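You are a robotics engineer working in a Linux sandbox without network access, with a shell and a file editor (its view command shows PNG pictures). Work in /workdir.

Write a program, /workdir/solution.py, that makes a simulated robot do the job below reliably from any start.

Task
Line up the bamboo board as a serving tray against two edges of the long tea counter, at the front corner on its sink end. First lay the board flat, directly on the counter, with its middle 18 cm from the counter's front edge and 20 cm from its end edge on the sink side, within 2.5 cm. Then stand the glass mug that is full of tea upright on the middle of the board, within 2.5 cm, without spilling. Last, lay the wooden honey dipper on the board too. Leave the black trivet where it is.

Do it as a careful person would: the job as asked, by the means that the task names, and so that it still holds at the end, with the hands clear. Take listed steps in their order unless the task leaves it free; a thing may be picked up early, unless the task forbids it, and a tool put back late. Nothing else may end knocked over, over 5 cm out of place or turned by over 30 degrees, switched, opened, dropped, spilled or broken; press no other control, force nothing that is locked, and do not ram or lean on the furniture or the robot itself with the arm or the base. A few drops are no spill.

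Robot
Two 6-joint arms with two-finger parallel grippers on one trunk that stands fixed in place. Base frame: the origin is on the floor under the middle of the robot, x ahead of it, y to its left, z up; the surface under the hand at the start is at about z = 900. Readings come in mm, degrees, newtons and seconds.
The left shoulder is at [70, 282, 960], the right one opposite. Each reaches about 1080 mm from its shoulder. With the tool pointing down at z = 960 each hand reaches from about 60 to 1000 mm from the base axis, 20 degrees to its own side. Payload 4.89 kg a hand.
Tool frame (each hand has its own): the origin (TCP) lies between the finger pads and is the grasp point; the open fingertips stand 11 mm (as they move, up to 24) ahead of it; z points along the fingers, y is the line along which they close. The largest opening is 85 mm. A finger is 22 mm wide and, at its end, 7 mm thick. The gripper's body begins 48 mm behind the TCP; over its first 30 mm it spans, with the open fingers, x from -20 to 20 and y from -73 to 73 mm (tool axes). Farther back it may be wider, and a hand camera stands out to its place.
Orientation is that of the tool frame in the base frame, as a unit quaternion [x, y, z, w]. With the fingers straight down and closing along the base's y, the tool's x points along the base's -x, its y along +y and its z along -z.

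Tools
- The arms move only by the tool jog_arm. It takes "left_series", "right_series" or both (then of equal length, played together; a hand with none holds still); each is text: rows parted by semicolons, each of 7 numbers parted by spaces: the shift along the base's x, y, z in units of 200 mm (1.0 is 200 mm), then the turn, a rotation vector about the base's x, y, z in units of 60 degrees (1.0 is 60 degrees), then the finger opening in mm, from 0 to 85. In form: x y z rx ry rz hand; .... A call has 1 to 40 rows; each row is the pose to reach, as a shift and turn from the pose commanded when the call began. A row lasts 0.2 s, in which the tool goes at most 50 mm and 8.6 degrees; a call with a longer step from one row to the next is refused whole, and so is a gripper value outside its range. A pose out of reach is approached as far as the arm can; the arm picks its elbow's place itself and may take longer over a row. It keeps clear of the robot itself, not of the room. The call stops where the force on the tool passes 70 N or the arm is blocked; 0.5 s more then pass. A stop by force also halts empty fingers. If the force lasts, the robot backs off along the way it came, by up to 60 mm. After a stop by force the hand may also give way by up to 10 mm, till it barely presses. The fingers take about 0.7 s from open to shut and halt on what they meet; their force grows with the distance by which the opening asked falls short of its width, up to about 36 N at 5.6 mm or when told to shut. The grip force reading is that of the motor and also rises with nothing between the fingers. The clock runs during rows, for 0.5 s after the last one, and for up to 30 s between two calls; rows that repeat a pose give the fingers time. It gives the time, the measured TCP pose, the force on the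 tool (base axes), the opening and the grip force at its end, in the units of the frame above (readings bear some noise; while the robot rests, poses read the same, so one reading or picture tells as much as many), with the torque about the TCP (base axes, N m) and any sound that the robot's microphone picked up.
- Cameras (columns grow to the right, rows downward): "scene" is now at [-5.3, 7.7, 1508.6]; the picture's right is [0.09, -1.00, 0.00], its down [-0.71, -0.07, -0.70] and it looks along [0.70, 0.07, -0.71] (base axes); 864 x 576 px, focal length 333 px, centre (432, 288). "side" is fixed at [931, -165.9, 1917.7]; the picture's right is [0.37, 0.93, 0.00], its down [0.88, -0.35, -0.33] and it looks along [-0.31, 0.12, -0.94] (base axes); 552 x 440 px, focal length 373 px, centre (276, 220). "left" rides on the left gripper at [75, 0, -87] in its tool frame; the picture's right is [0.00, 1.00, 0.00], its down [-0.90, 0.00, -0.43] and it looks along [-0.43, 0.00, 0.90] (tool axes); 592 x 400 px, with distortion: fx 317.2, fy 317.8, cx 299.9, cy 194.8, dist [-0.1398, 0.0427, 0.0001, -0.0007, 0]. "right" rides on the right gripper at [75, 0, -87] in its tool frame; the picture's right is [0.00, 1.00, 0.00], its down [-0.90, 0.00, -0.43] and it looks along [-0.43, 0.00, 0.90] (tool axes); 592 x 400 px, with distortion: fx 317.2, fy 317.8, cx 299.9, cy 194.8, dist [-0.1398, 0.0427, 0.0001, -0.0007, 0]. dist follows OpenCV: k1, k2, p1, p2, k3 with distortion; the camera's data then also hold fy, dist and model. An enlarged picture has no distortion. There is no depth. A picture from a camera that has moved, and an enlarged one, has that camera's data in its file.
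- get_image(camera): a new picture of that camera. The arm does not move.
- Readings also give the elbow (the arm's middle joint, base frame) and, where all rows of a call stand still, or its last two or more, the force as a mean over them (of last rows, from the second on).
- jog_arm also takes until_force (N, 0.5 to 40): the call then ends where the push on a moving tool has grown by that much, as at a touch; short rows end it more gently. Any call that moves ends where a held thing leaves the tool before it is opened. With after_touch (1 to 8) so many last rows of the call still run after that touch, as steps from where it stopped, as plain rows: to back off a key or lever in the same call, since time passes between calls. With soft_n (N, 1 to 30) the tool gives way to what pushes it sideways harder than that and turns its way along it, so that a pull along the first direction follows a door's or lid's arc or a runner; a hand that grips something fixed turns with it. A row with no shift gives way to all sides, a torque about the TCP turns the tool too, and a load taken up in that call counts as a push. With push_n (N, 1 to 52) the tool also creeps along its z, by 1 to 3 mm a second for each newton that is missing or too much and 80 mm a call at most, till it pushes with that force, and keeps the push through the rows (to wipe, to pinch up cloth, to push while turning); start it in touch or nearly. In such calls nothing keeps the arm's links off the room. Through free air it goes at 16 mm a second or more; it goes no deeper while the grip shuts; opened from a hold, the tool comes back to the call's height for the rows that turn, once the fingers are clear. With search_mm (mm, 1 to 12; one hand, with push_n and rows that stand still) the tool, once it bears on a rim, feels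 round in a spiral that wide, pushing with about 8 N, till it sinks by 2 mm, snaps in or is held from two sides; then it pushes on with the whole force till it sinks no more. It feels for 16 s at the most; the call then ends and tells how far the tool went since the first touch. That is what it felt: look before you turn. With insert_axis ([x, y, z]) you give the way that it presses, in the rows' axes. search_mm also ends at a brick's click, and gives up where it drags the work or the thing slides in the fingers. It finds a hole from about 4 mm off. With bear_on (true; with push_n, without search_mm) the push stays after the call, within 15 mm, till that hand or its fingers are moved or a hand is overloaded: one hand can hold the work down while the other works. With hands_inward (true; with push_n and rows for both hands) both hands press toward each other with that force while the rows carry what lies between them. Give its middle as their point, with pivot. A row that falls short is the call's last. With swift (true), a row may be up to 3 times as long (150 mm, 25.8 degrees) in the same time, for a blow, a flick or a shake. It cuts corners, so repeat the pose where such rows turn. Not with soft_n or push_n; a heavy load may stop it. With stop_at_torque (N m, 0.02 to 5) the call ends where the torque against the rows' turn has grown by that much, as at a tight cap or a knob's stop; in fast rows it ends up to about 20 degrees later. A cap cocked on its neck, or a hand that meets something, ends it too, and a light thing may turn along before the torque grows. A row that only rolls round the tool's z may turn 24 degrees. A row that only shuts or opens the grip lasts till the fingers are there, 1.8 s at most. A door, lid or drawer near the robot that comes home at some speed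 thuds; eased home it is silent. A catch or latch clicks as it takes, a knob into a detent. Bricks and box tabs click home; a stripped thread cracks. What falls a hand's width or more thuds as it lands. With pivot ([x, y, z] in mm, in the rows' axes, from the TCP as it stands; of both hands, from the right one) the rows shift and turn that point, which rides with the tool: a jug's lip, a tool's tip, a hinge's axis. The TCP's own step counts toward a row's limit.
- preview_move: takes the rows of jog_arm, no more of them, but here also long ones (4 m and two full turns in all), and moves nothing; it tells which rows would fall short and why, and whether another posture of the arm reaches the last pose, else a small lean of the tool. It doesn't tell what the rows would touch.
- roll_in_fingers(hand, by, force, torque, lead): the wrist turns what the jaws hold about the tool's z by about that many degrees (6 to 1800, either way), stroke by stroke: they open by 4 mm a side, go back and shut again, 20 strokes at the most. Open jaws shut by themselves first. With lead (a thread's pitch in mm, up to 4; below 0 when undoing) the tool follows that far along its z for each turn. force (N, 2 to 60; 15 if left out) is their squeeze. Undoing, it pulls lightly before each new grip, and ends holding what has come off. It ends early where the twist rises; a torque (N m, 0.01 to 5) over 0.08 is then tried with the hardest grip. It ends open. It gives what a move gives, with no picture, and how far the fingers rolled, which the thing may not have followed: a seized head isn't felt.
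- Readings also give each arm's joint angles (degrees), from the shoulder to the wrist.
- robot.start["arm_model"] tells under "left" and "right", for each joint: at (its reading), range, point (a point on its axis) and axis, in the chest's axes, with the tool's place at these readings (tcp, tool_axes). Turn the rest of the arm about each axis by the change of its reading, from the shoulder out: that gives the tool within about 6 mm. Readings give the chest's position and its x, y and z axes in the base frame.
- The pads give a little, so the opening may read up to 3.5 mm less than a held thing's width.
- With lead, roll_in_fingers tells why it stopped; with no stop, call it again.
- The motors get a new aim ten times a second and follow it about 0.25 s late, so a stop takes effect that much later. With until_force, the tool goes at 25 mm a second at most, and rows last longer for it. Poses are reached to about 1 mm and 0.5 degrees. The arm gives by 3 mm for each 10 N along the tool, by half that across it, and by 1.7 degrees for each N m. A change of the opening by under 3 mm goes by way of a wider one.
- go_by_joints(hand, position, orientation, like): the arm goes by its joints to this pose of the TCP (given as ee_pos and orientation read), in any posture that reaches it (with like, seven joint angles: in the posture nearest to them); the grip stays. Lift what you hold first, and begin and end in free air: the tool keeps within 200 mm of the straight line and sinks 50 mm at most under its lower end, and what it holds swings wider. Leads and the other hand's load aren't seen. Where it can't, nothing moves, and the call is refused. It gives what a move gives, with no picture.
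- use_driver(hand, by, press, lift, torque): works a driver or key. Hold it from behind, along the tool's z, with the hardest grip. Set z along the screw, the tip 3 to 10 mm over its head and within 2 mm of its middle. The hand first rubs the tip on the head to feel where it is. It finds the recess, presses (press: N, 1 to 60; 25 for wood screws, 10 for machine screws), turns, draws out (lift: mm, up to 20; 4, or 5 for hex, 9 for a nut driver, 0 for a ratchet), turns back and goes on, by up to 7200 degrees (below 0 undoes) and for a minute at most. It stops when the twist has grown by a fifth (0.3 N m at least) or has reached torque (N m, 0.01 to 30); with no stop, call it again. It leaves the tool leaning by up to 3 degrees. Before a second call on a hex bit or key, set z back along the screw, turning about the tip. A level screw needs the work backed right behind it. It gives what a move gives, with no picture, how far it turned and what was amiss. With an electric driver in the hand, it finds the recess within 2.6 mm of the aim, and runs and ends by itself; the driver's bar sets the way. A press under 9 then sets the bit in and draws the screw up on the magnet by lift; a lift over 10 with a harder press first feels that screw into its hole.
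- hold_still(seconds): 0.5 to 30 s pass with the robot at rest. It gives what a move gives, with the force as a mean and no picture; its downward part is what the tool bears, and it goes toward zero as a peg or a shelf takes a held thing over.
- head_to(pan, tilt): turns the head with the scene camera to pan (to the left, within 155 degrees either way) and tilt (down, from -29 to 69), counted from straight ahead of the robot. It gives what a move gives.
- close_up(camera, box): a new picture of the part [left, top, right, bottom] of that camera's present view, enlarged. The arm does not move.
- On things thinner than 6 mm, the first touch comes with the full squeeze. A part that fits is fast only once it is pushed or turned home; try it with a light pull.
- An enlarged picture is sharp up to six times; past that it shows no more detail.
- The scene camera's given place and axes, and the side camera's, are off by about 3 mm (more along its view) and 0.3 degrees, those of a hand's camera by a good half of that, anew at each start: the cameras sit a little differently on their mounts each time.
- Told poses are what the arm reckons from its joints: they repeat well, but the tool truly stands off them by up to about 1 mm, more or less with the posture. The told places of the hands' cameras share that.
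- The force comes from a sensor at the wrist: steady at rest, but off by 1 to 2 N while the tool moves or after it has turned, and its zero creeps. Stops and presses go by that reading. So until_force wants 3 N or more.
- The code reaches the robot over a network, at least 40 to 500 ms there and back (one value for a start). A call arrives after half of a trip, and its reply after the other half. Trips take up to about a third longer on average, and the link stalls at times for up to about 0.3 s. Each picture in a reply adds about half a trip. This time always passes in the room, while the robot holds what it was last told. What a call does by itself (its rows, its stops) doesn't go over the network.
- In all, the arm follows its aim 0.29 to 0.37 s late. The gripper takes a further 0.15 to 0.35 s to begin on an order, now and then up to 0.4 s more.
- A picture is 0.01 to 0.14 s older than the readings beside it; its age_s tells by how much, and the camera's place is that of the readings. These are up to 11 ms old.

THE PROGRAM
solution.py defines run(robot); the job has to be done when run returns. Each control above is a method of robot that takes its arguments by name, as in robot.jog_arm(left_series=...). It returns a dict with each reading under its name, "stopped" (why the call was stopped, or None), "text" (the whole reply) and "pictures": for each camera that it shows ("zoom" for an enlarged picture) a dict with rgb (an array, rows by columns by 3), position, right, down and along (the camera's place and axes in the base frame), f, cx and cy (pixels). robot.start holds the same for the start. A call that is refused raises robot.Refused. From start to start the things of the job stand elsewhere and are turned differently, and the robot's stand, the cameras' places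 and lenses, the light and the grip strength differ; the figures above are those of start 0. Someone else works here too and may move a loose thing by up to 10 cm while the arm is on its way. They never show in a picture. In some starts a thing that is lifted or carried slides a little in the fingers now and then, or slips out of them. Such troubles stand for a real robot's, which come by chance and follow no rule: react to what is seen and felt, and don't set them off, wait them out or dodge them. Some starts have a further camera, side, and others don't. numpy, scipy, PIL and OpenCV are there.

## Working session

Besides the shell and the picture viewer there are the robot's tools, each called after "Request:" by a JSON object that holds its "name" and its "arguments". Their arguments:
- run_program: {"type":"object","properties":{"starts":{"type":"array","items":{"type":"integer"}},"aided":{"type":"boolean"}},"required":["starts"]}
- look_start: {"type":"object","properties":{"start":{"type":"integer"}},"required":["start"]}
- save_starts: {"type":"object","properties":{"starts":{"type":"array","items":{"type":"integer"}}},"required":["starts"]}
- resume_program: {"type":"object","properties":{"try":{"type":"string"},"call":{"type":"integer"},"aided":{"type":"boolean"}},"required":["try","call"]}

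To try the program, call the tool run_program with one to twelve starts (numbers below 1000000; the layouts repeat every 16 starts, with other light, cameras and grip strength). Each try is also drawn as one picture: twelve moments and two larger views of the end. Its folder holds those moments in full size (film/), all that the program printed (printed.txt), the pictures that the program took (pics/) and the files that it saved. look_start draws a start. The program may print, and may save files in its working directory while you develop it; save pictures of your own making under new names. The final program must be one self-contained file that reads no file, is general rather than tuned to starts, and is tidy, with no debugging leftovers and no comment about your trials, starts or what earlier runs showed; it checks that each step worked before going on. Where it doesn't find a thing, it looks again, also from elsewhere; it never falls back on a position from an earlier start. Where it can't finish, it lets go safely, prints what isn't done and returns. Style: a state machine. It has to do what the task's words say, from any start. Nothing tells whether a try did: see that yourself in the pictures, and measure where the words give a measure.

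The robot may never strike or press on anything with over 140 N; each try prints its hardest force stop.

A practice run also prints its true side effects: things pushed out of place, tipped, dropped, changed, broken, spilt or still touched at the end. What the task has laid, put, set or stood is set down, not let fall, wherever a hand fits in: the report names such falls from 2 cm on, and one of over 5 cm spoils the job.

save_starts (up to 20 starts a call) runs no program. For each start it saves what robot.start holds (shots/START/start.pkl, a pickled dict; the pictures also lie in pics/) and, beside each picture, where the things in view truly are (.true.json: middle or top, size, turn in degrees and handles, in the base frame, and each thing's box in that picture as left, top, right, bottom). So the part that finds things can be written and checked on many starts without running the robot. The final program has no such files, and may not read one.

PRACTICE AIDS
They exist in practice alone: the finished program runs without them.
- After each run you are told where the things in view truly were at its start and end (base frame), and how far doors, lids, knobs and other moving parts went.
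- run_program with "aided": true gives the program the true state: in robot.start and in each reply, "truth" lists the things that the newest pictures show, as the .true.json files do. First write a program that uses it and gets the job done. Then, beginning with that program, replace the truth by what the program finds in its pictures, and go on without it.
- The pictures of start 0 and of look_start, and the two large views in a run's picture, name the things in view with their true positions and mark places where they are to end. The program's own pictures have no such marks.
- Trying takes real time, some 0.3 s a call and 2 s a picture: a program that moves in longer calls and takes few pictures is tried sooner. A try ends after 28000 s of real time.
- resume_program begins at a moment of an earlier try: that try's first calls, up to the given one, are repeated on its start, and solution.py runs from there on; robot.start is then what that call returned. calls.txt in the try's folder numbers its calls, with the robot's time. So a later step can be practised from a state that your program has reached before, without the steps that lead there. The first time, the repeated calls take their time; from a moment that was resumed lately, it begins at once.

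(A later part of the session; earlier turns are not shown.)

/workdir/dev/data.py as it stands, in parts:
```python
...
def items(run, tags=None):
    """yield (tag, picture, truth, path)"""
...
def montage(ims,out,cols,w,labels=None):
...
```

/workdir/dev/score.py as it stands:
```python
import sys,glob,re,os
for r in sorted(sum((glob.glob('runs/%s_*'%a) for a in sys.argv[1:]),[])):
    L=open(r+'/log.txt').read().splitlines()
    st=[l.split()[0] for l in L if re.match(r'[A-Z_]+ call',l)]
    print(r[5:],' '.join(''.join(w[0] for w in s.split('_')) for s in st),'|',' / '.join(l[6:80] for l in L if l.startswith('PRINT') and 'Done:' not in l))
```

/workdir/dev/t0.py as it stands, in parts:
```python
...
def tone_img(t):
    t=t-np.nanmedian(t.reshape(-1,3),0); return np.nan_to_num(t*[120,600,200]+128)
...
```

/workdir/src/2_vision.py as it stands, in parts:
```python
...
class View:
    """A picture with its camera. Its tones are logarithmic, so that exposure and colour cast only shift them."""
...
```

View /workdir/pics/a.png

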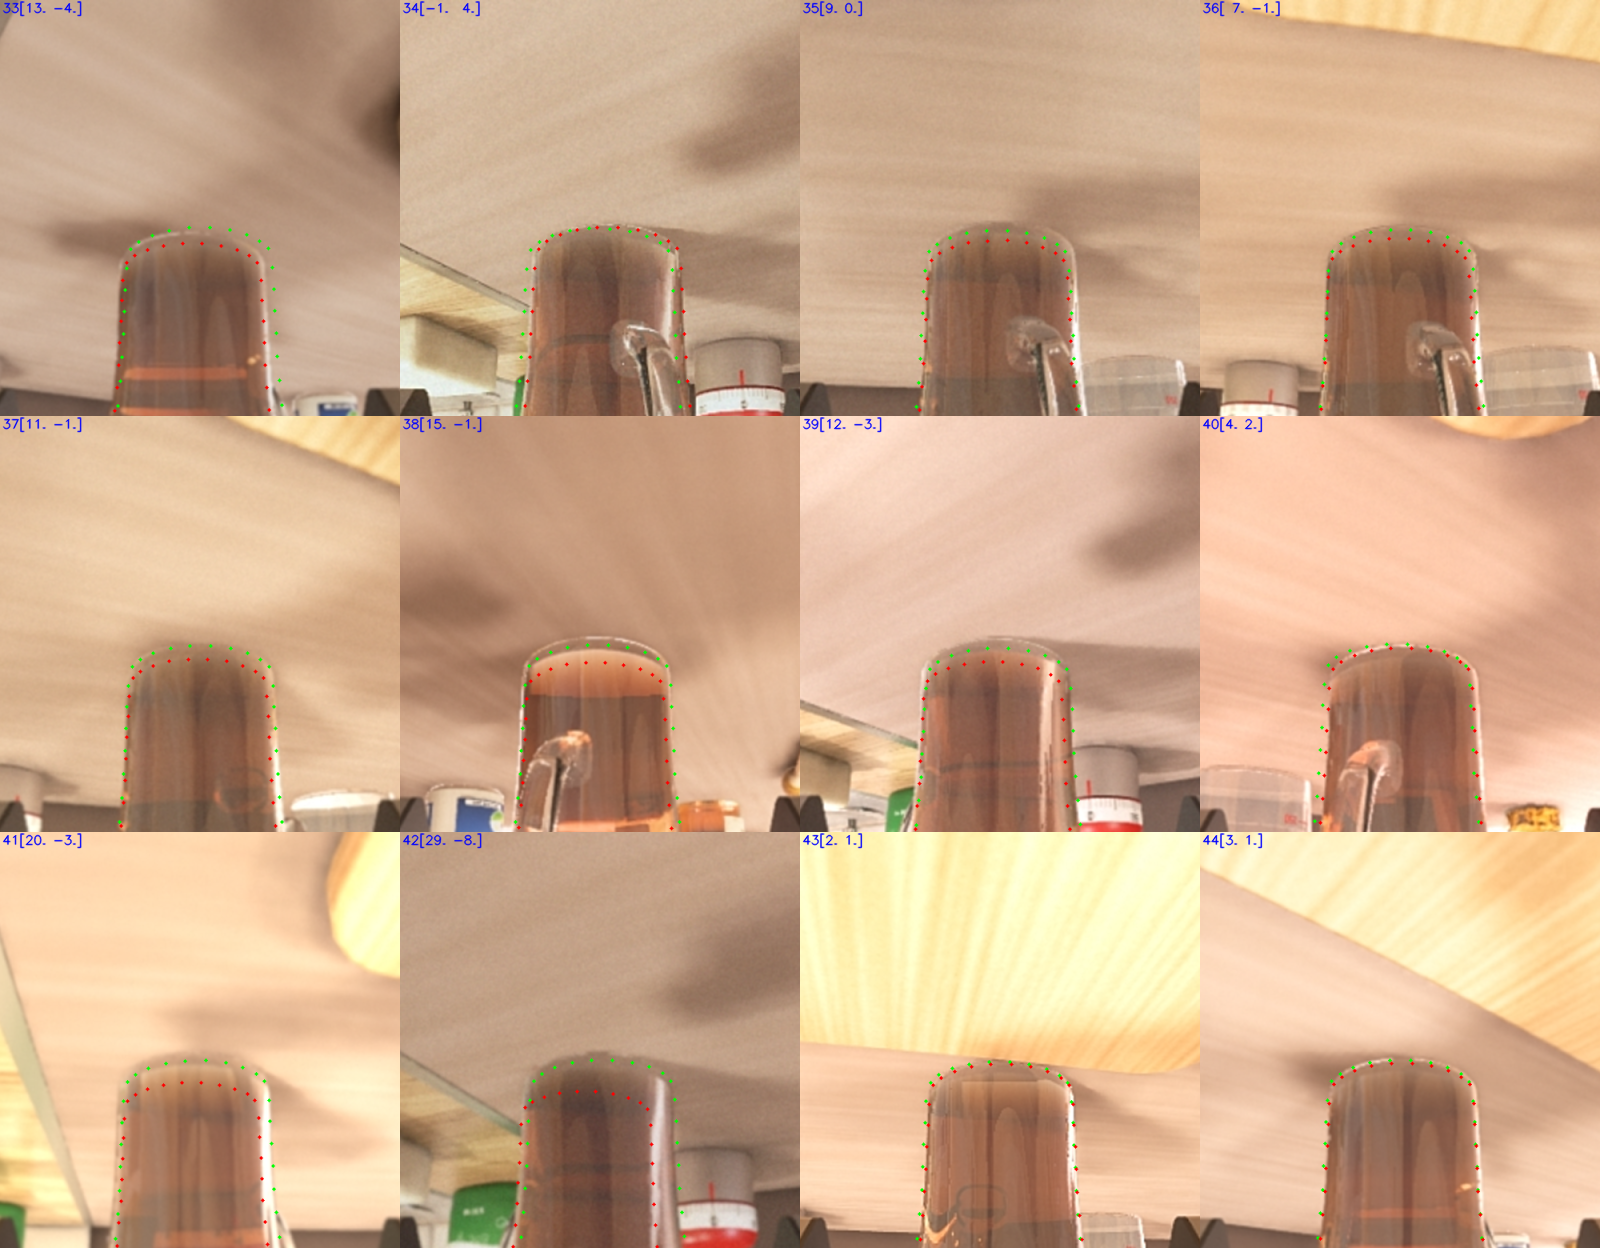

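Request:
{"name": "run_program", "arguments": {"starts": [45,46,47,17,21,19,1001,2002,3003,4004,5005,6006], "aided": true}}

```text
start 45: the program ran to its end; ended at 197 s after 82 calls; force stops 0; side effects: none; picture: runs/012_start45/film.png
truly, at the start (base frame, mm): bamboo board middle [610.0, 250.0, 925.0], turned -90.0 degrees; tea counter top [830.0, 550.0, 900.0], turned -90.0 degrees; glass mug middle [885.0, -316.0, 961.0], turned 170.0 degrees; bamboo board top [610.0, 250.0, 933.0], turned -93.0 degrees; honey dipper middle [921.0, -216.0, 908.0], turned 28.0 degrees
truly, at the end (base frame, mm): bamboo board middle [631.0, -200.0, 907.0], turned -90.0 degrees; tea counter top [830.0, 550.0, 900.0], turned -90.0 degrees; glass mug middle [626.0, -204.0, 976.0], turned -135.0 degrees; bamboo board top [631.0, -200.0, 915.0], turned -93.0 degrees; honey dipper middle [735.0, -221.0, 923.0], turned 90.0 degrees; tea strainer middle [550.0, 750.0, 924.0], turned -90.0 degrees
truly, parts that move: tea cupboard drawer slides from 0 (shut) to 475 (open) mm: 0 at the start, 0 to 0 on the way, 0 at the end; top drawer unit drawer slides from 0 (shut) to 475 (open) mm: 0 at the start, 0 to 0 on the way, 0 at the end; second drawer unit drawer slides from 0 (shut) to 475 (open) mm: 0 at the start, 0 to 0 on the way, 0 at the end; dial turns from 0 (shut) to 355 (open) degrees: 0 at the start, 0 to 0 on the way, 0 at the end; tap spout turns from 0 (shut) to 60 (open) degrees: 0 at the start, 0 to 0 on the way, 0 at the end

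start 46: the program ran to its end; ended at 190 s after 82 calls; force stops 0; side effects: none; picture: runs/012_start46/film.png
truly, at the start (base frame, mm): bamboo board middle [610.0, 200.0, 925.0], turned -90.0 degrees; tea counter top [830.0, 500.0, 900.0], turned -90.0 degrees; glass mug middle [910.0, -273.0, 961.0], turned 154.0 degrees; bamboo board top [610.0, 200.0, 933.0], turned -93.0 degrees; honey dipper middle [813.0, -46.0, 908.0], turned -157.0 degrees
truly, at the end (base frame, mm): bamboo board middle [633.0, -248.0, 907.0], turned -90.0 degrees; tea counter top [830.0, 500.0, 900.0], turned -90.0 degrees; glass mug middle [630.0, -249.0, 976.0], turned -141.0 degrees; bamboo board top [633.0, -248.0, 915.0], turned -93.0 degrees; honey dipper middle [750.0, -275.0, 923.0], turned -90.0 degrees; tea strainer middle [550.0, 700.0, 924.0], turned -90.0 degrees
truly, parts that move: tea cupboard drawer slides from 0 (shut) to 475 (open) mm: 0 at the start, 0 to 0 on the way, 0 at the end; top drawer unit drawer slides from 0 (shut) to 475 (open) mm: 0 at the start, 0 to 0 on the way, 0 at the end; second drawer unit drawer slides from 0 (shut) to 475 (open) mm: 0 at the start, 0 to 0 on the way, 0 at the end; dial turns from 0 (shut) to 355 (open) degrees: 0 at the start, 0 to 0 on the way, 0 at the end

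start 47: the program ran to its end; ended at 225 s after 83 calls; force stops 0; side effects: none; picture: runs/012_start47/film.png
truly, at the start (base frame, mm): bamboo board middle [660.0, 250.0, 925.0], turned -90.0 degrees; tea counter top [880.0, 550.0, 900.0], turned -90.0 degrees; glass mug middle [916.0, -136.0, 961.0], turned -23.0 degrees; bamboo board top [660.0, 250.0, 933.0], turned -93.0 degrees; honey dipper middle [882.0, 161.0, 908.0], turned -51.0 degrees
truly, at the end (base frame, mm): bamboo board middle [681.0, -203.0, 907.0], turned -90.0 degrees; tea counter top [880.0, 550.0, 900.0], turned -90.0 degrees; glass mug middle [685.0, -202.0, 976.0], turned 27.0 degrees; bamboo board top [681.0, -203.0, 915.0], turned -93.0 degrees; honey dipper middle [784.0, -183.0, 923.0], turned -90.0 degrees; tea strainer middle [600.0, 750.0, 924.0], turned -90.0 degrees
truly, parts that move: tea cupboard drawer slides from 0 (shut) to 475 (open) mm: 0 at the start, 0 to 0 on the way, 0 at the end; top drawer unit drawer slides from 0 (shut) to 475 (open) mm: 0 at the start, 0 to 0 on the way, 0 at the end; second drawer unit drawer slides from 0 (shut) to 475 (open) mm: 0 at the start, 0 to 0 on the way, 0 at the end; dial turns from 0 (shut) to 355 (open) degrees: 0 at the start, 0 to 0 on the way, 0 at the end

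start 17: the program ran to its end; ended at 272 s after 120 calls; force stops 0; side effects: none; picture: runs/012_start17/film.png
truly, at the start (base frame, mm): bamboo board middle [560.0, 250.0, 925.0], turned -90.0 degrees; tea counter top [780.0, 550.0, 900.0], turned -90.0 degrees; glass mug middle [847.0, -268.0, 961.0], turned 87.0 degrees; bamboo board top [560.0, 250.0, 933.0], turned -93.0 degrees; honey dipper middle [801.0, 117.0, 908.0], turned 3.0 degrees; gold jar lid middle [835.0, 205.0, 992.0], turned -102.0 degrees; honey jar middle [835.0, 205.0, 948.0], turned -102.0 degrees; top drawer unit drawer middle [641.0, 550.0, 779.0], slid to 0.0 (shut 0.0, open 475.0); tea strainer middle [500.0, 750.0, 924.0], turned -90.0 degrees; dried flower middle [894.0, 654.0, 921.0], turned -90.0 degrees
truly, at the end (base frame, mm): bamboo board middle [584.0, -204.0, 907.0], turned -91.0 degrees; tea counter top [780.0, 550.0, 900.0], turned -90.0 degrees; glass mug middle [584.0, -198.0, 976.0], turned 109.0 degrees; bamboo board top [584.0, -204.0, 915.0], turned -94.0 degrees; honey dipper middle [681.0, -183.0, 923.0], turned -106.0 degrees; tea strainer middle [500.0, 750.0, 924.0], turned -90.0 degrees
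truly, parts that move: top drawer unit drawer slides from 0 (shut) to 475 (open) mm: 0 at the start, 0 to 0 on the way, 0 at the end; tea cupboard drawer slides from 0 (shut) to 475 (open) mm: 0 at the start, 0 to 0 on the way, 0 at the end; second drawer unit drawer slides from 0 (shut) to 475 (open) mm: 0 at the start, 0 to 0 on the way, 0 at the end; dial turns from 0 (shut) to 355 (open) degrees: 0 at the start, 0 to 0 on the way, 0 at the end; tap spout turns from 0 (shut) to 60 (open) degrees: 0 at the start, 0 to 0 on the way, 0 at the end
GRIP_BOARD: the board is not where it was seen
GRIP_BOARD: the board is not where it was seen

start 21: the program ran to its end; ended at 250 s after 108 calls; force stops 0; side effects: none; picture: runs/012_start21/film.png
truly, at the start (base frame, mm): bamboo board middle [610.0, 300.0, 925.0], turned -90.0 degrees; tea counter top [830.0, 600.0, 900.0], turned -90.0 degrees; glass mug middle [926.0, -181.0, 961.0], turned 46.0 degrees; bamboo board top [610.0, 300.0, 933.0], turned -93.0 degrees; honey dipper middle [875.0, 99.0, 908.0], turned -154.0 degrees
truly, at the end (base frame, mm): bamboo board middle [632.0, -153.0, 907.0], turned -91.0 degrees; tea counter top [830.0, 600.0, 900.0], turned -90.0 degrees; glass mug middle [628.0, -146.0, 976.0], turned 116.0 degrees; bamboo board top [632.0, -153.0, 915.0], turned -94.0 degrees; honey dipper middle [726.0, -131.0, 923.0], turned -106.0 degrees; tea strainer middle [550.0, 800.0, 924.0], turned -90.0 degrees; trivet middle [610.0, 300.0, 909.0], turned -90.0 degrees
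truly, parts that move: tea cupboard drawer slides from 0 (shut) to 475 (open) mm: 0 at the start, 0 to 0 on the way, 0 at the end; top drawer unit drawer slides from 0 (shut) to 475 (open) mm: 0 at the start, 0 to 0 on the way, 0 at the end; second drawer unit drawer slides from 0 (shut) to 475 (open) mm: 0 at the start, 0 to 0 on the way, 0 at the end; dial turns from 0 (shut) to 355 (open) degrees: 0 at the start, 0 to 0 on the way, 0 at the end

start 19: the program ran to its end; ended at 201 s after 83 calls; force stops 0; side effects: none; picture: runs/012_start19/film.png
truly, at the start (base frame, mm): bamboo board middle [560.0, 250.0, 925.0], turned -90.0 degrees; tea counter top [780.0, 550.0, 900.0], turned -90.0 degrees; glass mug middle [856.0, -82.0, 961.0], turned 170.0 degrees; bamboo board top [560.0, 250.0, 933.0], turned -93.0 degrees; honey dipper middle [902.0, 188.0, 908.0], turned -84.0 degrees; tea cupboard drawer middle [642.0, -75.0, 779.0], slid to 0.0 (shut 0.0, open 475.0)
truly, at the end (base frame, mm): bamboo board middle [580.0, -202.0, 907.0], turned -90.0 degrees; tea counter top [780.0, 550.0, 900.0], turned -90.0 degrees; glass mug middle [576.0, -207.0, 976.0], turned -136.0 degrees; bamboo board top [580.0, -202.0, 915.0], turned -93.0 degrees; honey dipper middle [676.0, -179.0, 923.0], turned -104.0 degrees; tea strainer middle [500.0, 750.0, 924.0], turned -90.0 degrees
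truly, parts that move: tea cupboard drawer slides from 0 (shut) to 475 (open) mm: 0 at the start, 0 to 0 on the way, 0 at the end; top drawer unit drawer slides from 0 (shut) to 475 (open) mm: 0 at the start, 0 to 0 on the way, 0 at the end; second drawer unit drawer slides from 0 (shut) to 475 (open) mm: 0 at the start, 0 to 0 on the way, 0 at the end; dial turns from 0 (shut) to 355 (open) degrees: 0 at the start, 0 to 0 on the way, 0 at the end

start 1001: the program ran to its end; ended at 204 s after 86 calls; force stops 0; side effects: none; picture: runs/012_start1001/film.png
truly, at the start (base frame, mm): bamboo board middle [610.0, 250.0, 925.0], turned -90.0 degrees; tea counter top [830.0, 550.0, 900.0], turned -90.0 degrees; glass mug middle [891.0, -320.0, 961.0], turned 56.0 degrees; bamboo board top [610.0, 250.0, 933.0], turned -93.0 degrees; honey dipper middle [913.0, 5.0, 908.0], turned 130.0 degrees; gold jar lid middle [920.0, 296.0, 992.0], turned -102.0 degrees
truly, at the end (base frame, mm): bamboo board middle [634.0, -201.0, 907.0], turned -90.0 degrees; tea counter top [830.0, 550.0, 900.0], turned -90.0 degrees; glass mug middle [630.0, -190.0, 976.0], turned 113.0 degrees; bamboo board top [634.0, -201.0, 915.0], turned -93.0 degrees; honey dipper middle [749.0, -173.0, 923.0], turned 90.0 degrees; tea strainer middle [550.0, 750.0, 924.0], turned -90.0 degrees
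truly, parts that move: tea cupboard drawer slides from 0 (shut) to 475 (open) mm: 0 at the start, 0 to 0 on the way, 0 at the end; top drawer unit drawer slides from 0 (shut) to 475 (open) mm: 0 at the start, 0 to 0 on the way, 0 at the end; second drawer unit drawer slides from 0 (shut) to 475 (open) mm: 0 at the start, 0 to 0 on the way, 0 at the end; dial turns from 0 (shut) to 355 (open) degrees: 0 at the start, 0 to 0 on the way, 0 at the end; tap spout turns from 0 (shut) to 60 (open) degrees: 0 at the start, 0 to 0 on the way, 0 at the end

start 2002: the program ran to its end; ended at 245 s after 105 calls; force stops 0; side effects: none; picture: runs/012_start2002/film.png
truly, at the start (base frame, mm): bamboo board middle [560.0, 250.0, 925.0], turned -90.0 degrees; tea counter top [780.0, 550.0, 900.0], turned -90.0 degrees; glass mug middle [905.0, -317.0, 961.0], turned 131.0 degrees; bamboo board top [560.0, 250.0, 933.0], turned -93.0 degrees; honey dipper middle [675.0, 38.0, 908.0], turned -2.0 degrees; gold jar lid middle [841.0, 205.0, 992.0], turned -102.0 degrees; honey jar middle [841.0, 205.0, 948.0], turned -102.0 degrees
truly, at the end (base frame, mm): bamboo board middle [579.0, -198.0, 907.0], turned -90.0 degrees; tea counter top [780.0, 550.0, 900.0], turned -90.0 degrees; glass mug middle [573.0, -202.0, 976.0], turned -136.0 degrees; bamboo board top [579.0, -198.0, 915.0], turned -93.0 degrees; honey dipper middle [672.0, -175.0, 923.0], turned -105.0 degrees; tea strainer middle [500.0, 750.0, 924.0], turned -90.0 degrees
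truly, parts that move: tea cupboard drawer slides from 0 (shut) to 475 (open) mm: 0 at the start, 0 to 0 on the way, 0 at the end; top drawer unit drawer slides from 0 (shut) to 475 (open) mm: 0 at the start, 0 to 0 on the way, 0 at the end; second drawer unit drawer slides from 0 (shut) to 475 (open) mm: 0 at the start, 0 to 0 on the way, 0 at the end; dial turns from 0 (shut) to 355 (open) degrees: 0 at the start, 0 to 0 on the way, 0 at the end; tap spout turns from 0 (shut) to 60 (open) degrees: 0 at the start, 0 to 0 on the way, 0 at the end
STAND_MUG: stopped in row 10 (right hand): the held thing left the tool; the commanded pose is now the measured one

start 3003: the program ran to its end; ended at 191 s after 83 calls; force stops 0; side effects: none; picture: runs/012_start3003/film.png
truly, at the start (base frame, mm): bamboo board middle [610.0, 250.0, 925.0], turned -90.0 degrees; tea counter top [830.0, 550.0, 900.0], turned -90.0 degrees; glass mug middle [852.0, -154.0, 961.0], turned 0.0 degrees; bamboo board top [610.0, 250.0, 933.0], turned -93.0 degrees; honey dipper middle [875.0, 87.0, 908.0], turned 108.0 degrees
truly, at the end (base frame, mm): bamboo board middle [636.0, -201.0, 907.0], turned -90.0 degrees; tea counter top [830.0, 550.0, 900.0], turned -90.0 degrees; glass mug middle [640.0, -195.0, 976.0], turned 51.0 degrees; bamboo board top [636.0, -201.0, 915.0], turned -93.0 degrees; honey dipper middle [540.0, -172.0, 923.0], turned 106.0 degrees; tea strainer middle [550.0, 750.0, 924.0], turned -90.0 degrees
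truly, parts that move: tea cupboard drawer slides from 0 (shut) to 475 (open) mm: 0 at the start, 0 to 0 on the way, 0 at the end; top drawer unit drawer slides from 0 (shut) to 475 (open) mm: 0 at the start, 0 to 0 on the way, 0 at the end; second drawer unit drawer slides from 0 (shut) to 475 (open) mm: 0 at the start, 0 to 0 on the way, 0 at the end; dial turns from 0 (shut) to 355 (open) degrees: 0 at the start, 0 to 0 on the way, 0 at the end

start 4004: the program ran to its end; ended at 194 s after 84 calls; force stops 0; side effects: none; picture: runs/012_start4004/film.png
truly, at the start (base frame, mm): bamboo board middle [560.0, 200.0, 925.0], turned -90.0 degrees; tea counter top [780.0, 500.0, 900.0], turned -90.0 degrees; glass mug middle [848.0, -288.0, 961.0], turned 172.0 degrees; bamboo board top [560.0, 200.0, 933.0], turned -93.0 degrees; honey dipper middle [816.0, -125.0, 908.0], turned -31.0 degrees; gold jar lid middle [820.0, 155.0, 992.0], turned -102.0 degrees; honey jar middle [820.0, 155.0, 948.0], turned -102.0 degrees
truly, at the end (base frame, mm): bamboo board middle [578.0, -252.0, 907.0], turned -90.0 degrees; tea counter top [780.0, 500.0, 900.0], turned -90.0 degrees; glass mug middle [573.0, -257.0, 976.0], turned -141.0 degrees; bamboo board top [578.0, -252.0, 915.0], turned -93.0 degrees; honey dipper middle [672.0, -236.0, 923.0], turned -105.0 degrees; tea strainer middle [500.0, 700.0, 924.0], turned -90.0 degrees
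truly, parts that move: tea cupboard drawer slides from 0 (shut) to 475 (open) mm: 0 at the start, 0 to 0 on the way, 0 at the end; top drawer unit drawer slides from 0 (shut) to 475 (open) mm: 0 at the start, 0 to 0 on the way, 0 at the end; second drawer unit drawer slides from 0 (shut) to 475 (open) mm: 0 at the start, 0 to 0 on the way, 0 at the end; dial turns from 0 (shut) to 355 (open) degrees: 0 at the start, 0 to 0 on the way, 0 at the end

start 5005: the program ran to its end; ended at 192 s after 82 calls; force stops 0; side effects: none; picture: runs/012_start5005/film.png
truly, at the start (base frame, mm): bamboo board middle [610.0, 250.0, 925.0], turned -90.0 degrees; tea counter top [830.0, 550.0, 900.0], turned -90.0 degrees; glass mug middle [885.0, -316.0, 961.0], turned 170.0 degrees; bamboo board top [610.0, 250.0, 933.0], turned -93.0 degrees; honey dipper middle [921.0, -216.0, 908.0], turned 27.0 degrees
truly, at the end (base frame, mm): bamboo board middle [634.0, -197.0, 907.0], turned -90.0 degrees; tea counter top [830.0, 550.0, 900.0], turned -90.0 degrees; glass mug middle [632.0, -202.0, 976.0], turned -136.0 degrees; bamboo board top [634.0, -197.0, 915.0], turned -93.0 degrees; honey dipper middle [740.0, -218.0, 923.0], turned 91.0 degrees; tea strainer middle [550.0, 750.0, 924.0], turned -90.0 degrees
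truly, parts that move: tea cupboard drawer slides from 0 (shut) to 475 (open) mm: 0 at the start, 0 to 0 on the way, 0 at the end; top drawer unit drawer slides from 0 (shut) to 475 (open) mm: 0 at the start, 0 to 0 on the way, 0 at the end; second drawer unit drawer slides from 0 (shut) to 475 (open) mm: 0 at the start, 0 to 0 on the way, 0 at the end; dial turns from 0 (shut) to 355 (open) degrees: 0 at the start, 0 to 0 on the way, 0 at the end; tap spout turns from 0 (shut) to 60 (open) degrees: 0 at the start, 0 to 0 on the way, 0 at the end

start 6006: the program ran to its end; ended at 229 s after 85 calls; force stops 0; side effects: none; picture: runs/012_start6006/film.png
truly, at the start (base frame, mm): bamboo board middle [560.0, 250.0, 925.0], turned -90.0 degrees; tea counter top [780.0, 550.0, 900.0], turned -90.0 degrees; glass mug middle [854.0, -104.0, 961.0], turned -94.0 degrees; bamboo board top [560.0, 250.0, 933.0], turned -93.0 degrees; honey dipper middle [769.0, 95.0, 908.0], turned 81.0 degrees; tea cupboard drawer middle [642.0, -75.0, 779.0], slid to 0.0 (shut 0.0, open 475.0)
truly, at the end (base frame, mm): bamboo board middle [584.0, -199.0, 907.0], turned -90.0 degrees; tea counter top [780.0, 550.0, 900.0], turned -90.0 degrees; glass mug middle [589.0, -201.0, 976.0], turned -100.0 degrees; bamboo board top [584.0, -199.0, 915.0], turned -93.0 degrees; honey dipper middle [689.0, -219.0, 923.0], turned 91.0 degrees; tea strainer middle [500.0, 750.0, 924.0], turned -90.0 degrees
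truly, parts that move: tea cupboard drawer slides from 0 (shut) to 475 (open) mm: 0 at the start, 0 to 0 on the way, 0 at the end; top drawer unit drawer slides from 0 (shut) to 475 (open) mm: 0 at the start, 0 to 0 on the way, 0 at the end; second drawer unit drawer slides from 0 (shut) to 475 (open) mm: 0 at the start, 0 to 0 on the way, 0 at the end; dial turns from 0 (shut) to 355 (open) degrees: 0 at the start, 0 to 0 on the way, 0 at the end
```

```bash
cd /workdir; python3 dev/score.py 012 | cut -c1-220; echo; sed -n '/^GRIP_BOARD/,/^FIND_DIPPER/p' runs/012_start17/log.txt | cut -c1-190 | head -120
```

```text
012_start1001 S FB GB LB FB FM GM SM FM FD GD LD FB FM FD F | 
012_start17 S FB GB R FB GB R FB GB LB FB GB LB FB FM GM SM FM FD GD LD FB FM FD F | GRIP_BOARD: the board is not where it was seen / GRIP_BOARD: the board is not where it was seen
012_start19 S FB GB LB FB FM GM SM FM FD GD LD FB FM FD F | 
012_start2002 S FB GB LB FB FM GM SM R FB FM GM SM FM FD GD LD FB FM FD F | STAND_MUG: stopped in row 10 (right hand): the held thing left the tool; t
012_start21 S FB GB LB FB FM GM SM FM GM SM FM FD GD LD FB FM FD F | 
012_start3003 S FB GB LB FB FM GM SM FM FD GD LD FB FM FD F | 
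012_start4004 S FB GB LB FB FM GM SM FM FD GD LD FB FM FD F | 
012_start45 S FB GB LB FB FM GM SM FM FD GD LD FB FM FD F | 
012_start46 S FB GB LB FB FM GM SM FM FD GD LD FB FM FD F | 
012_start47 S FB GB LB FB FM GM SM FM FD GD LD FB FM FD F | 
012_start5005 S FB GB LB FB FM GM SM FM FD GD LD FB FM FD F | 
012_start6006 S FB GB LB FB FM GM SM FM FD GD LD FB FM FD F | 

GRIP_BOARD call 13 t 26.9
   fit_board [603.9 249.8 917.7] y0.2 t0.3 s0.28
      m 17 l [603.1 385.7 960.2] op 85.3 f [-0.3 -5.5 -3. ] r [604.4 113.6 959.4] op 85.3 f [ 0.  -0.4 -3.6] 
   fit_board [566.2 251.4 922.2] y0.1 t0.0 s0.69
PRINT GRIP_BOARD: the board is not where it was seen
RECOVER call 18 t 35.1
FIND_BOARD call 19 t 38.0
   fit_board [599.7 246.1 916.5] y0.2 t2.1 s0.36
GRIP_BOARD call 22 t 46.5
   fit_board [609.2 249.4 917.2] y-0.1 t0.2 s0.28
      m 26 l [608.9 385.2 960. ] op 85.3 f [-0.6 -5.5 -3.9] r [608.9 112.6 959.4] op 85.3 f [ 0.9 -0.4 -2.8] 
   fit_board [566.3 251.5 922.1] y-0.1 t0.0 s0.71
PRINT GRIP_BOARD: the board is not where it was seen
RECOVER call 27 t 55.1
FIND_BOARD call 28 t 58.0
   fit_board [603.6 244.8 918. ] y0.1 t6.3 s0.35
GRIP_BOARD call 31 t 66.5
   fit_board [605.5 249.6 917.8] y0.2 t0.2 s0.27
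      m 35 l [604.8 385.  959.3] op 85.3 f [-0.3 -5.3 -4.3] r [605.5 113.  959.1] op 85.3 f [ 0.5  0.  -3.2] 
   fit_board [565.4 251.1 923. ] y-0.4 t0.0 s0.70
      m 37 l [604.8 385.1 930.1] op 85.3 f [-0.3  0.2  0.3] r [605.3 113.  929.3] op 85.3 f [-0.5 -0.6 -0.1] 
   fit_board [566.4 251.6 921.8] y-0.1 t0.0 s0.65
      m 39 l [604.8 370.3 930.1] op 85.3 f [-0.5 22.3 -0.4] r [606.9 128.3 929.3] op 85.3 f [ -1.5 -23.6   1.7] 
LAY_BOARD call 39 t 80.4
      m 40 l [605.6 369.7 950.8] op 85.3 f [ 0.4 21.5 -3.7] r [607.9 128.  948.7] op 85.3 f [ -0.4 -22.5  -3.1] 
      T 40 bamboo board [561.0, 249.0, 945.0] -90.0 0
      m 41 l [585.1 -83.5 948.8] op 85.3 f [-1.6 23.  -2.4] r [ 582.4 -324.9  949.8] op 85.3 f [  0.8 -22.1  -3.7] 
      T 41 bamboo board [539.0, -203.0, 944.0] -91.0 1
      m 42 l [585.4 -84.  912.3] op 85.3 f [-1.6 22.5  2.4] r [ 582.8 -325.9  912.1] op 85.3 f [ -0.7 -23.1   2.8] 
      T 42 bamboo board [539.0, -204.0, 907.0] -91.0 0
      m 43 l [584.9 -68.8 914.5] op 85.3 f [ 0.3 -0.6 -0.7] r [ 582.3 -340.9  913.9] op 85.3 f [ 1.  -0.9  0.3] 
FIND_BOARD call 44 t 97.2
   fit_board [ 540.  -206.3  898.7] y-0.6 t1.8 s0.73
   fit_board [ 539.6 -205.7  899.6] y-0.7 t0.5 s0.79
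GRIP_BOARD call 49 t 107.1
   fit_board [ 538.3 -204.   899.8] y-0.4 t0.1 s0.47
      m 53 l [539.3 -68.3 941.8] op 85.3 f [ 0.  -0.6 -0.5] r [ 537.5 -340.8  941.3] op 85.3 f [ 0.5 -1.1 -0.1] 
   fit_board [ 544.5 -204.   903.1] y-0.7 t0.0 s0.69
      m 55 l [539.2 -68.3 911.6] op 85.3 f [ 0.6  0.  -0.1] r [ 537.1 -340.7  911. ] op 85.3 f [0.2 0.7 0. ] 
   fit_board [ 544.8 -204.1  903. ] y-0.8 t0.0 s0.67
      m 57 l [539.6 -83.4 911.7] op 85.3 f [ 0.3 22.7  2.7] r [ 537.7 -325.4  911.4] op 85.3 f [ -0.8 -23.4  -0.5] 
LAY_BOARD call 57 t 120.8
      m 58 l [539.5 -83.7 949. ] op 85.3 f [ 0.  20.8 -3.4] r [ 538.  -325.5  949.3] op 85.3 f [  0.4 -20.8  -3.4] 
      T 58 bamboo board [539.0, -204.0, 945.0] -91.0 0
      m 59 l [584.4 -83.  948.9] op 85.3 f [-1.  21.  -3.8] r [ 582.5 -324.8  949.4] op 85.3 f [  1.1 -20.3  -3.6] 
      T 59 bamboo board [584.0, -204.0, 945.0] -91.0 0
      m 60 l [585.3 -83.4 911.6] op 85.3 f [-0.6 22.5  5. ] r [ 582.7 -325.1  911.3] op 85.3 f [ -1.8 -22.1   1.8] 
      T 60 bamboo board [584.0, -204.0, 907.0] -91.0 0
      m 61 l [584.6 -68.  913.4] op 85.3 f [ 0.3 -0.5 -0.2] r [ 581.9 -340.3  913.1] op 85.3 f [ 0.4 -0.2 -0.2] 
FIND_BOARD call 62 t 133.6
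   fit_board [ 585.  -205.7  899.3] y-0.8 t0.3 s0.83
FIND_MUG call 65 t 141.5
   spot_mug [ 860.5 -284.   899.4] y0.0 t0.0 s0.91 ; [1104.8  205.9  899.4] y0.0 t0.0 s0.56 ; [1088.6 -274.   899.4] y0.0 t0.0 s0.46
   fit_mug_top [ 844.1 -281.2  899.4] y87.0 t0.0 s0.82
GRIP_MUG call 69 t 150.0
   plan_mug cost 80 right lean 45 held [ 844.1 -281.2  899.4] y39.0 t0.0
      m 74 r [ 771.2 -341.   990.6] op 85.3 f [-0.9  3.4  3.4] 
   fit_mug_side [ 852.8 -276.7  899.4] y87.0 t0.0 s0.71
      m 76 r [ 836.8 -287.4  990.3] op 85.3 f [-0.6 -0.8 -0.1] 
      m 77 r [ 836.9 -287.4  990.4] op 73.4 f [-0.2 -0.8 -0.2] 
STAND_MUG call 77 t 168.6
      m 78 r [ 837.5 -287.5 1018. ] op 73.4 f [-0.3 -1.2 -5.5] 
      T 78 glass mug [847.0, -268.0, 988.0] 87.0 0
      m 79 r [ 837.5 -287.5 1018. ] op 73.4 f [ 0.1  0.1 -5.5] 
      m 80 r [ 649.8 -237.4 1017.8] op 73.4 f [ 0.7 -0.3 -6.1] 
      T 80 glass mug [653.0, -216.0, 988.0] 103.0 0
      m 81 r [ 582.6 -220.1 1018.4] op 73.4 f [-0.5  0.1 -5.6] 
      T 81 glass mug [584.0, -198.0, 988.0] 109.0 0
   fit_held_mug [ 587.2 -211.9  927.4] y60.5 t0.2 s0.51
      m 83 r [ 582.5 -219.7 1005.6] op 73.4 f [-0.4  0.6 -2.6] STOP stopped in row 12 (right hand): the force on the tool changed by as mu
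      T 83 glass mug [584.0, -198.0, 976.0] 109.0 0
      m 84 r [ 582.5 -219.7 1005.6] op 85.3 f [0.5 0.6 0.2] 
      m 85 r [ 540.6 -293.8 1005.8] op 85.3 f [0.2 0.3 0.3] 
FIND_MUG call 86 t 194.9
   fit_mug_top [ 588.7 -210.9  914.4] y109.0 t0.0 s0.86
FIND_DIPPER call 88 t 198.4
```

```bash
cd /workdir; head -9 runs/012_start17/log.txt | tail -3; cat > dev/t8.py <<'E'
exec(open('dev/t0.py').read())
L=[(t,p) for t,p,_,_ in items('runs/012_start17',['find_board','grip_board'])][:5]
ims=[p['rgb'] for t,p in L[1:5]]+[tone_img(View(p).tones) for t,p in L[1:5]]
montage(ims,'pics/a.png',4,420)
E
python3 dev/t8.py 2>&1 | tail
```

```text
   fit_corner [ 401.5 -402.   899.4] y-0.5 t0.0 s0.24
FIND_BOARD call 9 t 20.6
   spot_board [582.3 256.4 917.4] y-0.5 t0.0 s0.81
```

View /workdir/pics/a.png

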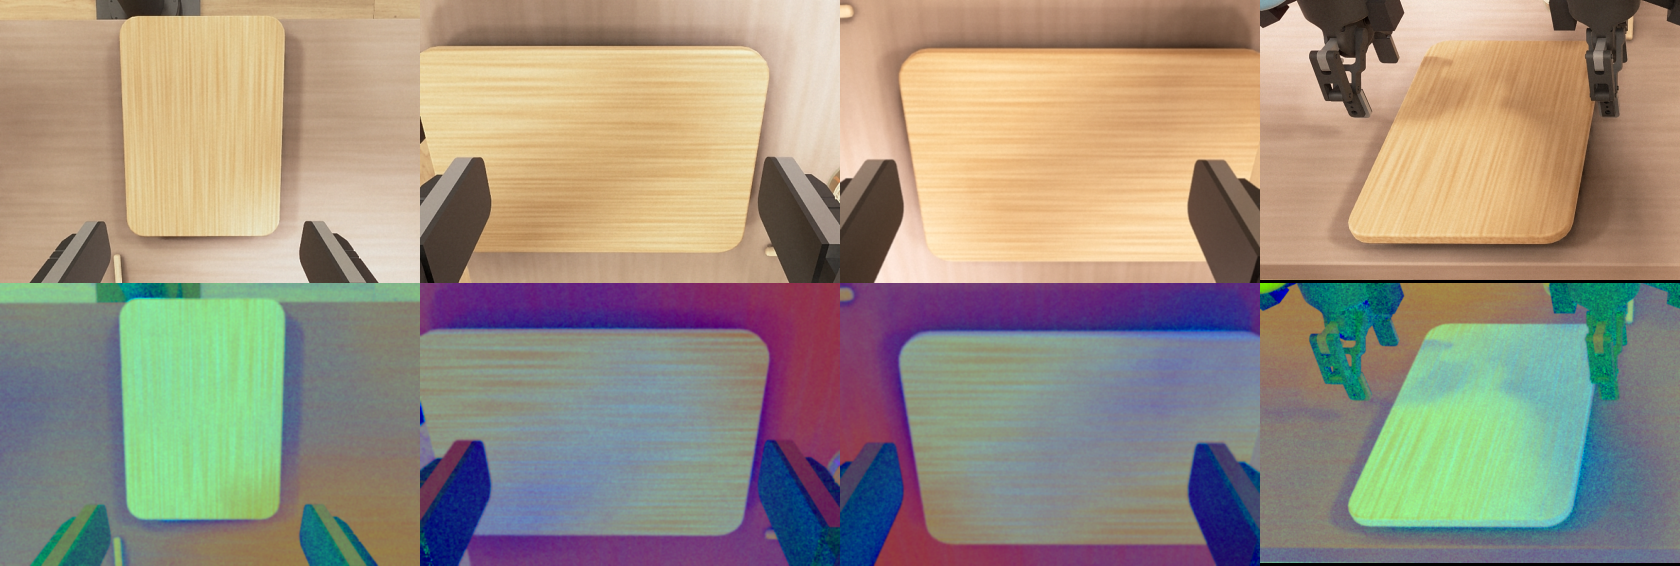

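```bash
cd /workdir; for s in 21 2002; do sed -n '/^STAND_MUG/,/^FIND_DIPPER/p' runs/012_start$s/log.txt | cut -c1-150 | head -70; echo; done;  sed -n '/^STAND_MUG/,/^FIND_DIPPER/p' runs/012_start1001/log.txt | cut -c1-150 | head -70
```

```text
STAND_MUG call 41 t 95.2
      m 42 r [ 908.6 -191.2 1018.3] op 74.4 f [ 0.   0.2 -5.7] 
      T 42 glass mug [926.0, -179.0, 988.0] 47.0 0
      m 43 r [ 893.4 -189.8 1019.2] op 80.0 f [-0.5  0.5 -0.3] STOP stopped in row 6 (right hand): the force on the tool changed by as muc
      T 43 glass mug [904.0, -176.0, 963.0] 46.0 4
      m 44 l [ 399.4  570.  1199.8] op 85.2 f [ 3.  -0.3 -1.8] r [ 893.1 -189.5 1019.2] op 79.2 f [0.2 1.2 2.4] 
      m 45 r [ 893.5 -189.8 1046.6] op 79.2 f [ 0.6 -0.1 -5.7] 
      T 45 glass mug [904.0, -176.0, 990.0] 46.0 4
      m 46 r [ 767.7 -179.9 1046.2] op 79.2 f [ 0.9  1.3 -6.3] 
      T 46 glass mug [772.0, -163.0, 989.0] 65.0 5
      m 47 r [ 626.9 -167.1 1045.8] op 79.2 f [ 1.4  0.9 -6.5] 
      T 47 glass mug [625.0, -150.0, 989.0] 87.0 4
   fit_held_mug [ 628.4 -163.1  954.5] y66.6 t3.0 s0.56
      m 49 r [ 626.7 -167.5 1049.2] op 79.2 f [ 1.4  0.7 -6.9] 
      T 49 glass mug [625.0, -148.0, 993.0] 87.0 4
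   fit_held_mug [ 629.8 -159.9  958.1] y66.6 t0.5 s0.58
      m 51 r [ 627.  -167.2 1034.6] op 79.2 f [ 0.8  0.1 -3.2] STOP stopped in row 13 (right hand): the force on the tool changed by as mu
      T 51 glass mug [626.0, -148.0, 978.0] 87.0 4
      m 52 r [ 626.7 -167.2 1034.6] op 85.2 f [-1.3  0.4 -0.4] 
      T 52 glass mug [624.0, -148.0, 977.0] 91.0 3
      m 53 r [ 593.7 -245.4 1034.9] op 85.2 f [0.2 0.3 0. ] 
      T 53 glass mug [612.0, -162.0, 976.0] 118.0 0
FIND_MUG call 54 t 129.2
   fit_mug_top [ 615.8 -173.   914.6] y118.0 t0.0 s0.87
GRIP_MUG call 56 t 133.0
   plan_mug cost 72 right lean 45 held [ 615.8 -173.   914.6] y70.0 t0.0
      m 63 r [ 583.4 -261.9 1005.1] op 85.2 f [0.2 0.2 0.1] 
   fit_mug_side [ 621.8 -160.7  914.6] y118.0 t0.0 s0.79
      m 65 r [ 612.  -181.3 1005.8] op 85.2 f [-0.1 -0.1 -0.1] 
      m 66 r [ 612.6 -181.5 1006.6] op 74.0 f [0.3 0.2 2.8] 
      T 66 glass mug [610.0, -161.0, 976.0] 119.0 0
STAND_MUG call 66 t 153.4
      m 67 r [ 612.9 -181.6 1033.4] op 74.0 f [-0.3 -0.2 -5.9] 
      T 67 glass mug [611.0, -161.0, 1002.0] 119.0 1
      m 68 r [ 621.  -174.1 1033.5] op 74.0 f [-0.5 -0.6 -4.7] 
      T 68 glass mug [620.0, -153.0, 1002.0] 117.0 0
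      m 69 r [ 628.6 -166.  1033.8] op 74.0 f [-0.1  0.3 -5.3] 
      T 69 glass mug [628.0, -146.0, 1003.0] 116.0 0
   fit_held_mug [ 632.7 -155.8  943. ] y66.3 t1.3 s0.50
      m 71 r [ 628.5 -166.5 1006.8] op 74.0 f [-0.2  0.6 -2.9] STOP stopped in row 21 (right hand): the force on the tool changed by as mu
      T 71 glass mug [628.0, -146.0, 976.0] 116.0 0
      m 72 r [ 628.6 -166.4 1006.8] op 85.2 f [ 0.1 -0.2  0.4] 
      m 73 r [ 594.3 -244.3 1006.5] op 85.2 f [0.7 0.1 0. ] 
FIND_MUG call 74 t 170.8
   fit_mug_top [ 631.3 -156.6  914.6] y116.0 t0.0 s0.86
FIND_DIPPER call 76 t 174.3

STAND_MUG call 41 t 91.7
      m 42 r [ 906.1 -321.1 1018.3] op 74.5 f [-0.2 -0.5 -6. ] 
      T 42 glass mug [906.0, -317.0, 988.0] 131.0 0
      m 43 r [ 858.8 -304.2 1020. ] op 79.2 f [-0.1 -0.5  0.1] STOP stopped in row 13 (right hand): the force on the tool changed by as mu
      T 43 glass mug [859.0, -304.0, 961.0] 151.0 1
      m 44 l [ 399.4  570.  1199.5] op 85.0 f [ 0.5 -2.  -3.1] r [ 858.2 -304.1 1019.3] op 78.4 f [-0.1  0.4  2.1] 
      m 45 r [ 858.5 -304.  1046.6] op 0.0 f [-0.1  1.4 -0.3] STOP stopped in row 10 (right hand): the held thing left the tool; the comm
      T 45 glass mug [861.0, -302.0, 961.0] 150.0 0
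PRINT STAND_MUG: stopped in row 10 (right hand): the held thing left the tool; the commanded pose is now the measured one
RECOVER call 45 t 101.6
      m 46 r [ 858.6 -304.  1046.1] op 85.0 f [-0.4  1.2 -0.9] 
      m 47 r [ 777.1 -279.2 1046.5] op 85.0 f [ 0.4  1.2 -0.5] 
FIND_BOARD call 48 t 108.3
   fit_board [ 577.4 -195.4  901.6] y-0.1 t0.3 s0.81
FIND_MUG call 50 t 111.5
   fit_mug_top [ 872.6 -307.7  899.4] y150.0 t0.0 s0.82
GRIP_MUG call 52 t 116.3
   plan_mug cost 61 right lean 45 held [ 872.6 -307.7  899.4] y-12.0 t0.0
      m 59 r [ 780.5 -288.1  990.2] op 85.0 f [-0.3  1.5 -0.7] 
   fit_mug_side [ 879.6 -309.8  899.4] y150.0 t0.0 s0.66
      m 61 r [ 863.8 -306.3  989.9] op 85.0 f [ 0.1 -0.6 -0.6] 
      m 62 r [ 863.7 -306.4  990. ] op 74.5 f [-0.3 -0.3 -0.4] 
STAND_MUG call 62 t 137.5
      m 63 r [ 863.5 -305.8 1017.6] op 74.5 f [ 0.4  0.2 -6. ] 
      T 63 glass mug [861.0, -302.0, 988.0] 150.0 0
      m 64 r [ 719.6 -253.6 1017.8] op 74.5 f [ 0.   2.4 -7.7] 
      T 64 glass mug [715.0, -252.0, 988.0] -173.0 0
      m 65 r [ 577.6 -199.5 1018. ] op 74.5 f [ 0.4  2.4 -7.4] 
      T 65 glass mug [573.0, -202.0, 989.0] -136.0 0
   fit_held_mug [ 582.2 -192.1  927. ] y61.3 t0.4 s0.70
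      m 67 r [ 577.4 -199.2 1005.3] op 74.5 f [-0.5 -0.3 -3. ] STOP stopped in row 12 (right hand): the force on the tool changed by as mu
      T 67 glass mug [573.0, -201.0, 976.0] -136.0 0
      m 68 r [ 577.4 -199.2 1005.3] op 85.0 f [0.3 0.5 0.1] 
      m 69 r [ 536.4 -274.  1005.8] op 85.0 f [0.2 0.3 0.2] 
FIND_MUG call 70 t 164.6
   fit_mug_top [ 580.2 -191.1  914.4] y-136.0 t0.0 s0.88
FIND_DIPPER call 72 t 168.0

STAND_MUG call 41 t 91.2
      m 42 r [ 874.9 -330.1 1018.8] op 73.2 f [ 0.   0.  -5.5] 
      T 42 glass mug [892.0, -318.0, 988.0] 59.0 3
      m 43 r [ 752.8 -272.8 1018.6] op 72.0 f [ 0.8 -0.3 -6. ] 
      T 43 glass mug [762.0, -254.0, 992.0] 85.0 7
      m 44 r [ 631.5 -214.3 1018.6] op 72.0 f [ 0.9  0.3 -6.4] 
      T 44 glass mug [631.0, -193.0, 992.0] 113.0 7
   fit_held_mug [ 630.4 -216.3  927.2] y62.4 t7.1 s0.60
      m 46 r [ 630.7 -214.2 1021.7] op 72.0 f [ 0.1  0.4 -6.2] 
      T 46 glass mug [632.0, -191.0, 998.0] 113.0 2
   fit_held_mug [ 634.8 -206.3  930.7] y62.4 t0.1 s0.60
      m 48 r [ 631.3 -213.8 1000.6] op 72.0 f [ 0.  -0.4 -3.3] STOP stopped in row 18 (right hand): the force on the tool changed by as mu
      T 48 glass mug [632.0, -190.0, 977.0] 113.0 2
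      m 49 r [ 631.3 -213.8 1000.6] op 85.2 f [ 0.1 -0.1 -0.3] 
      T 49 glass mug [630.0, -190.0, 976.0] 113.0 0
      m 50 r [ 591.7 -289.3 1000.7] op 85.2 f [ 0.3  0.1 -0.3] 
FIND_MUG call 51 t 120.7
   fit_mug_top [ 634.7 -200.8  914.9] y113.0 t0.0 s0.87
FIND_DIPPER call 53 t 124.2
```

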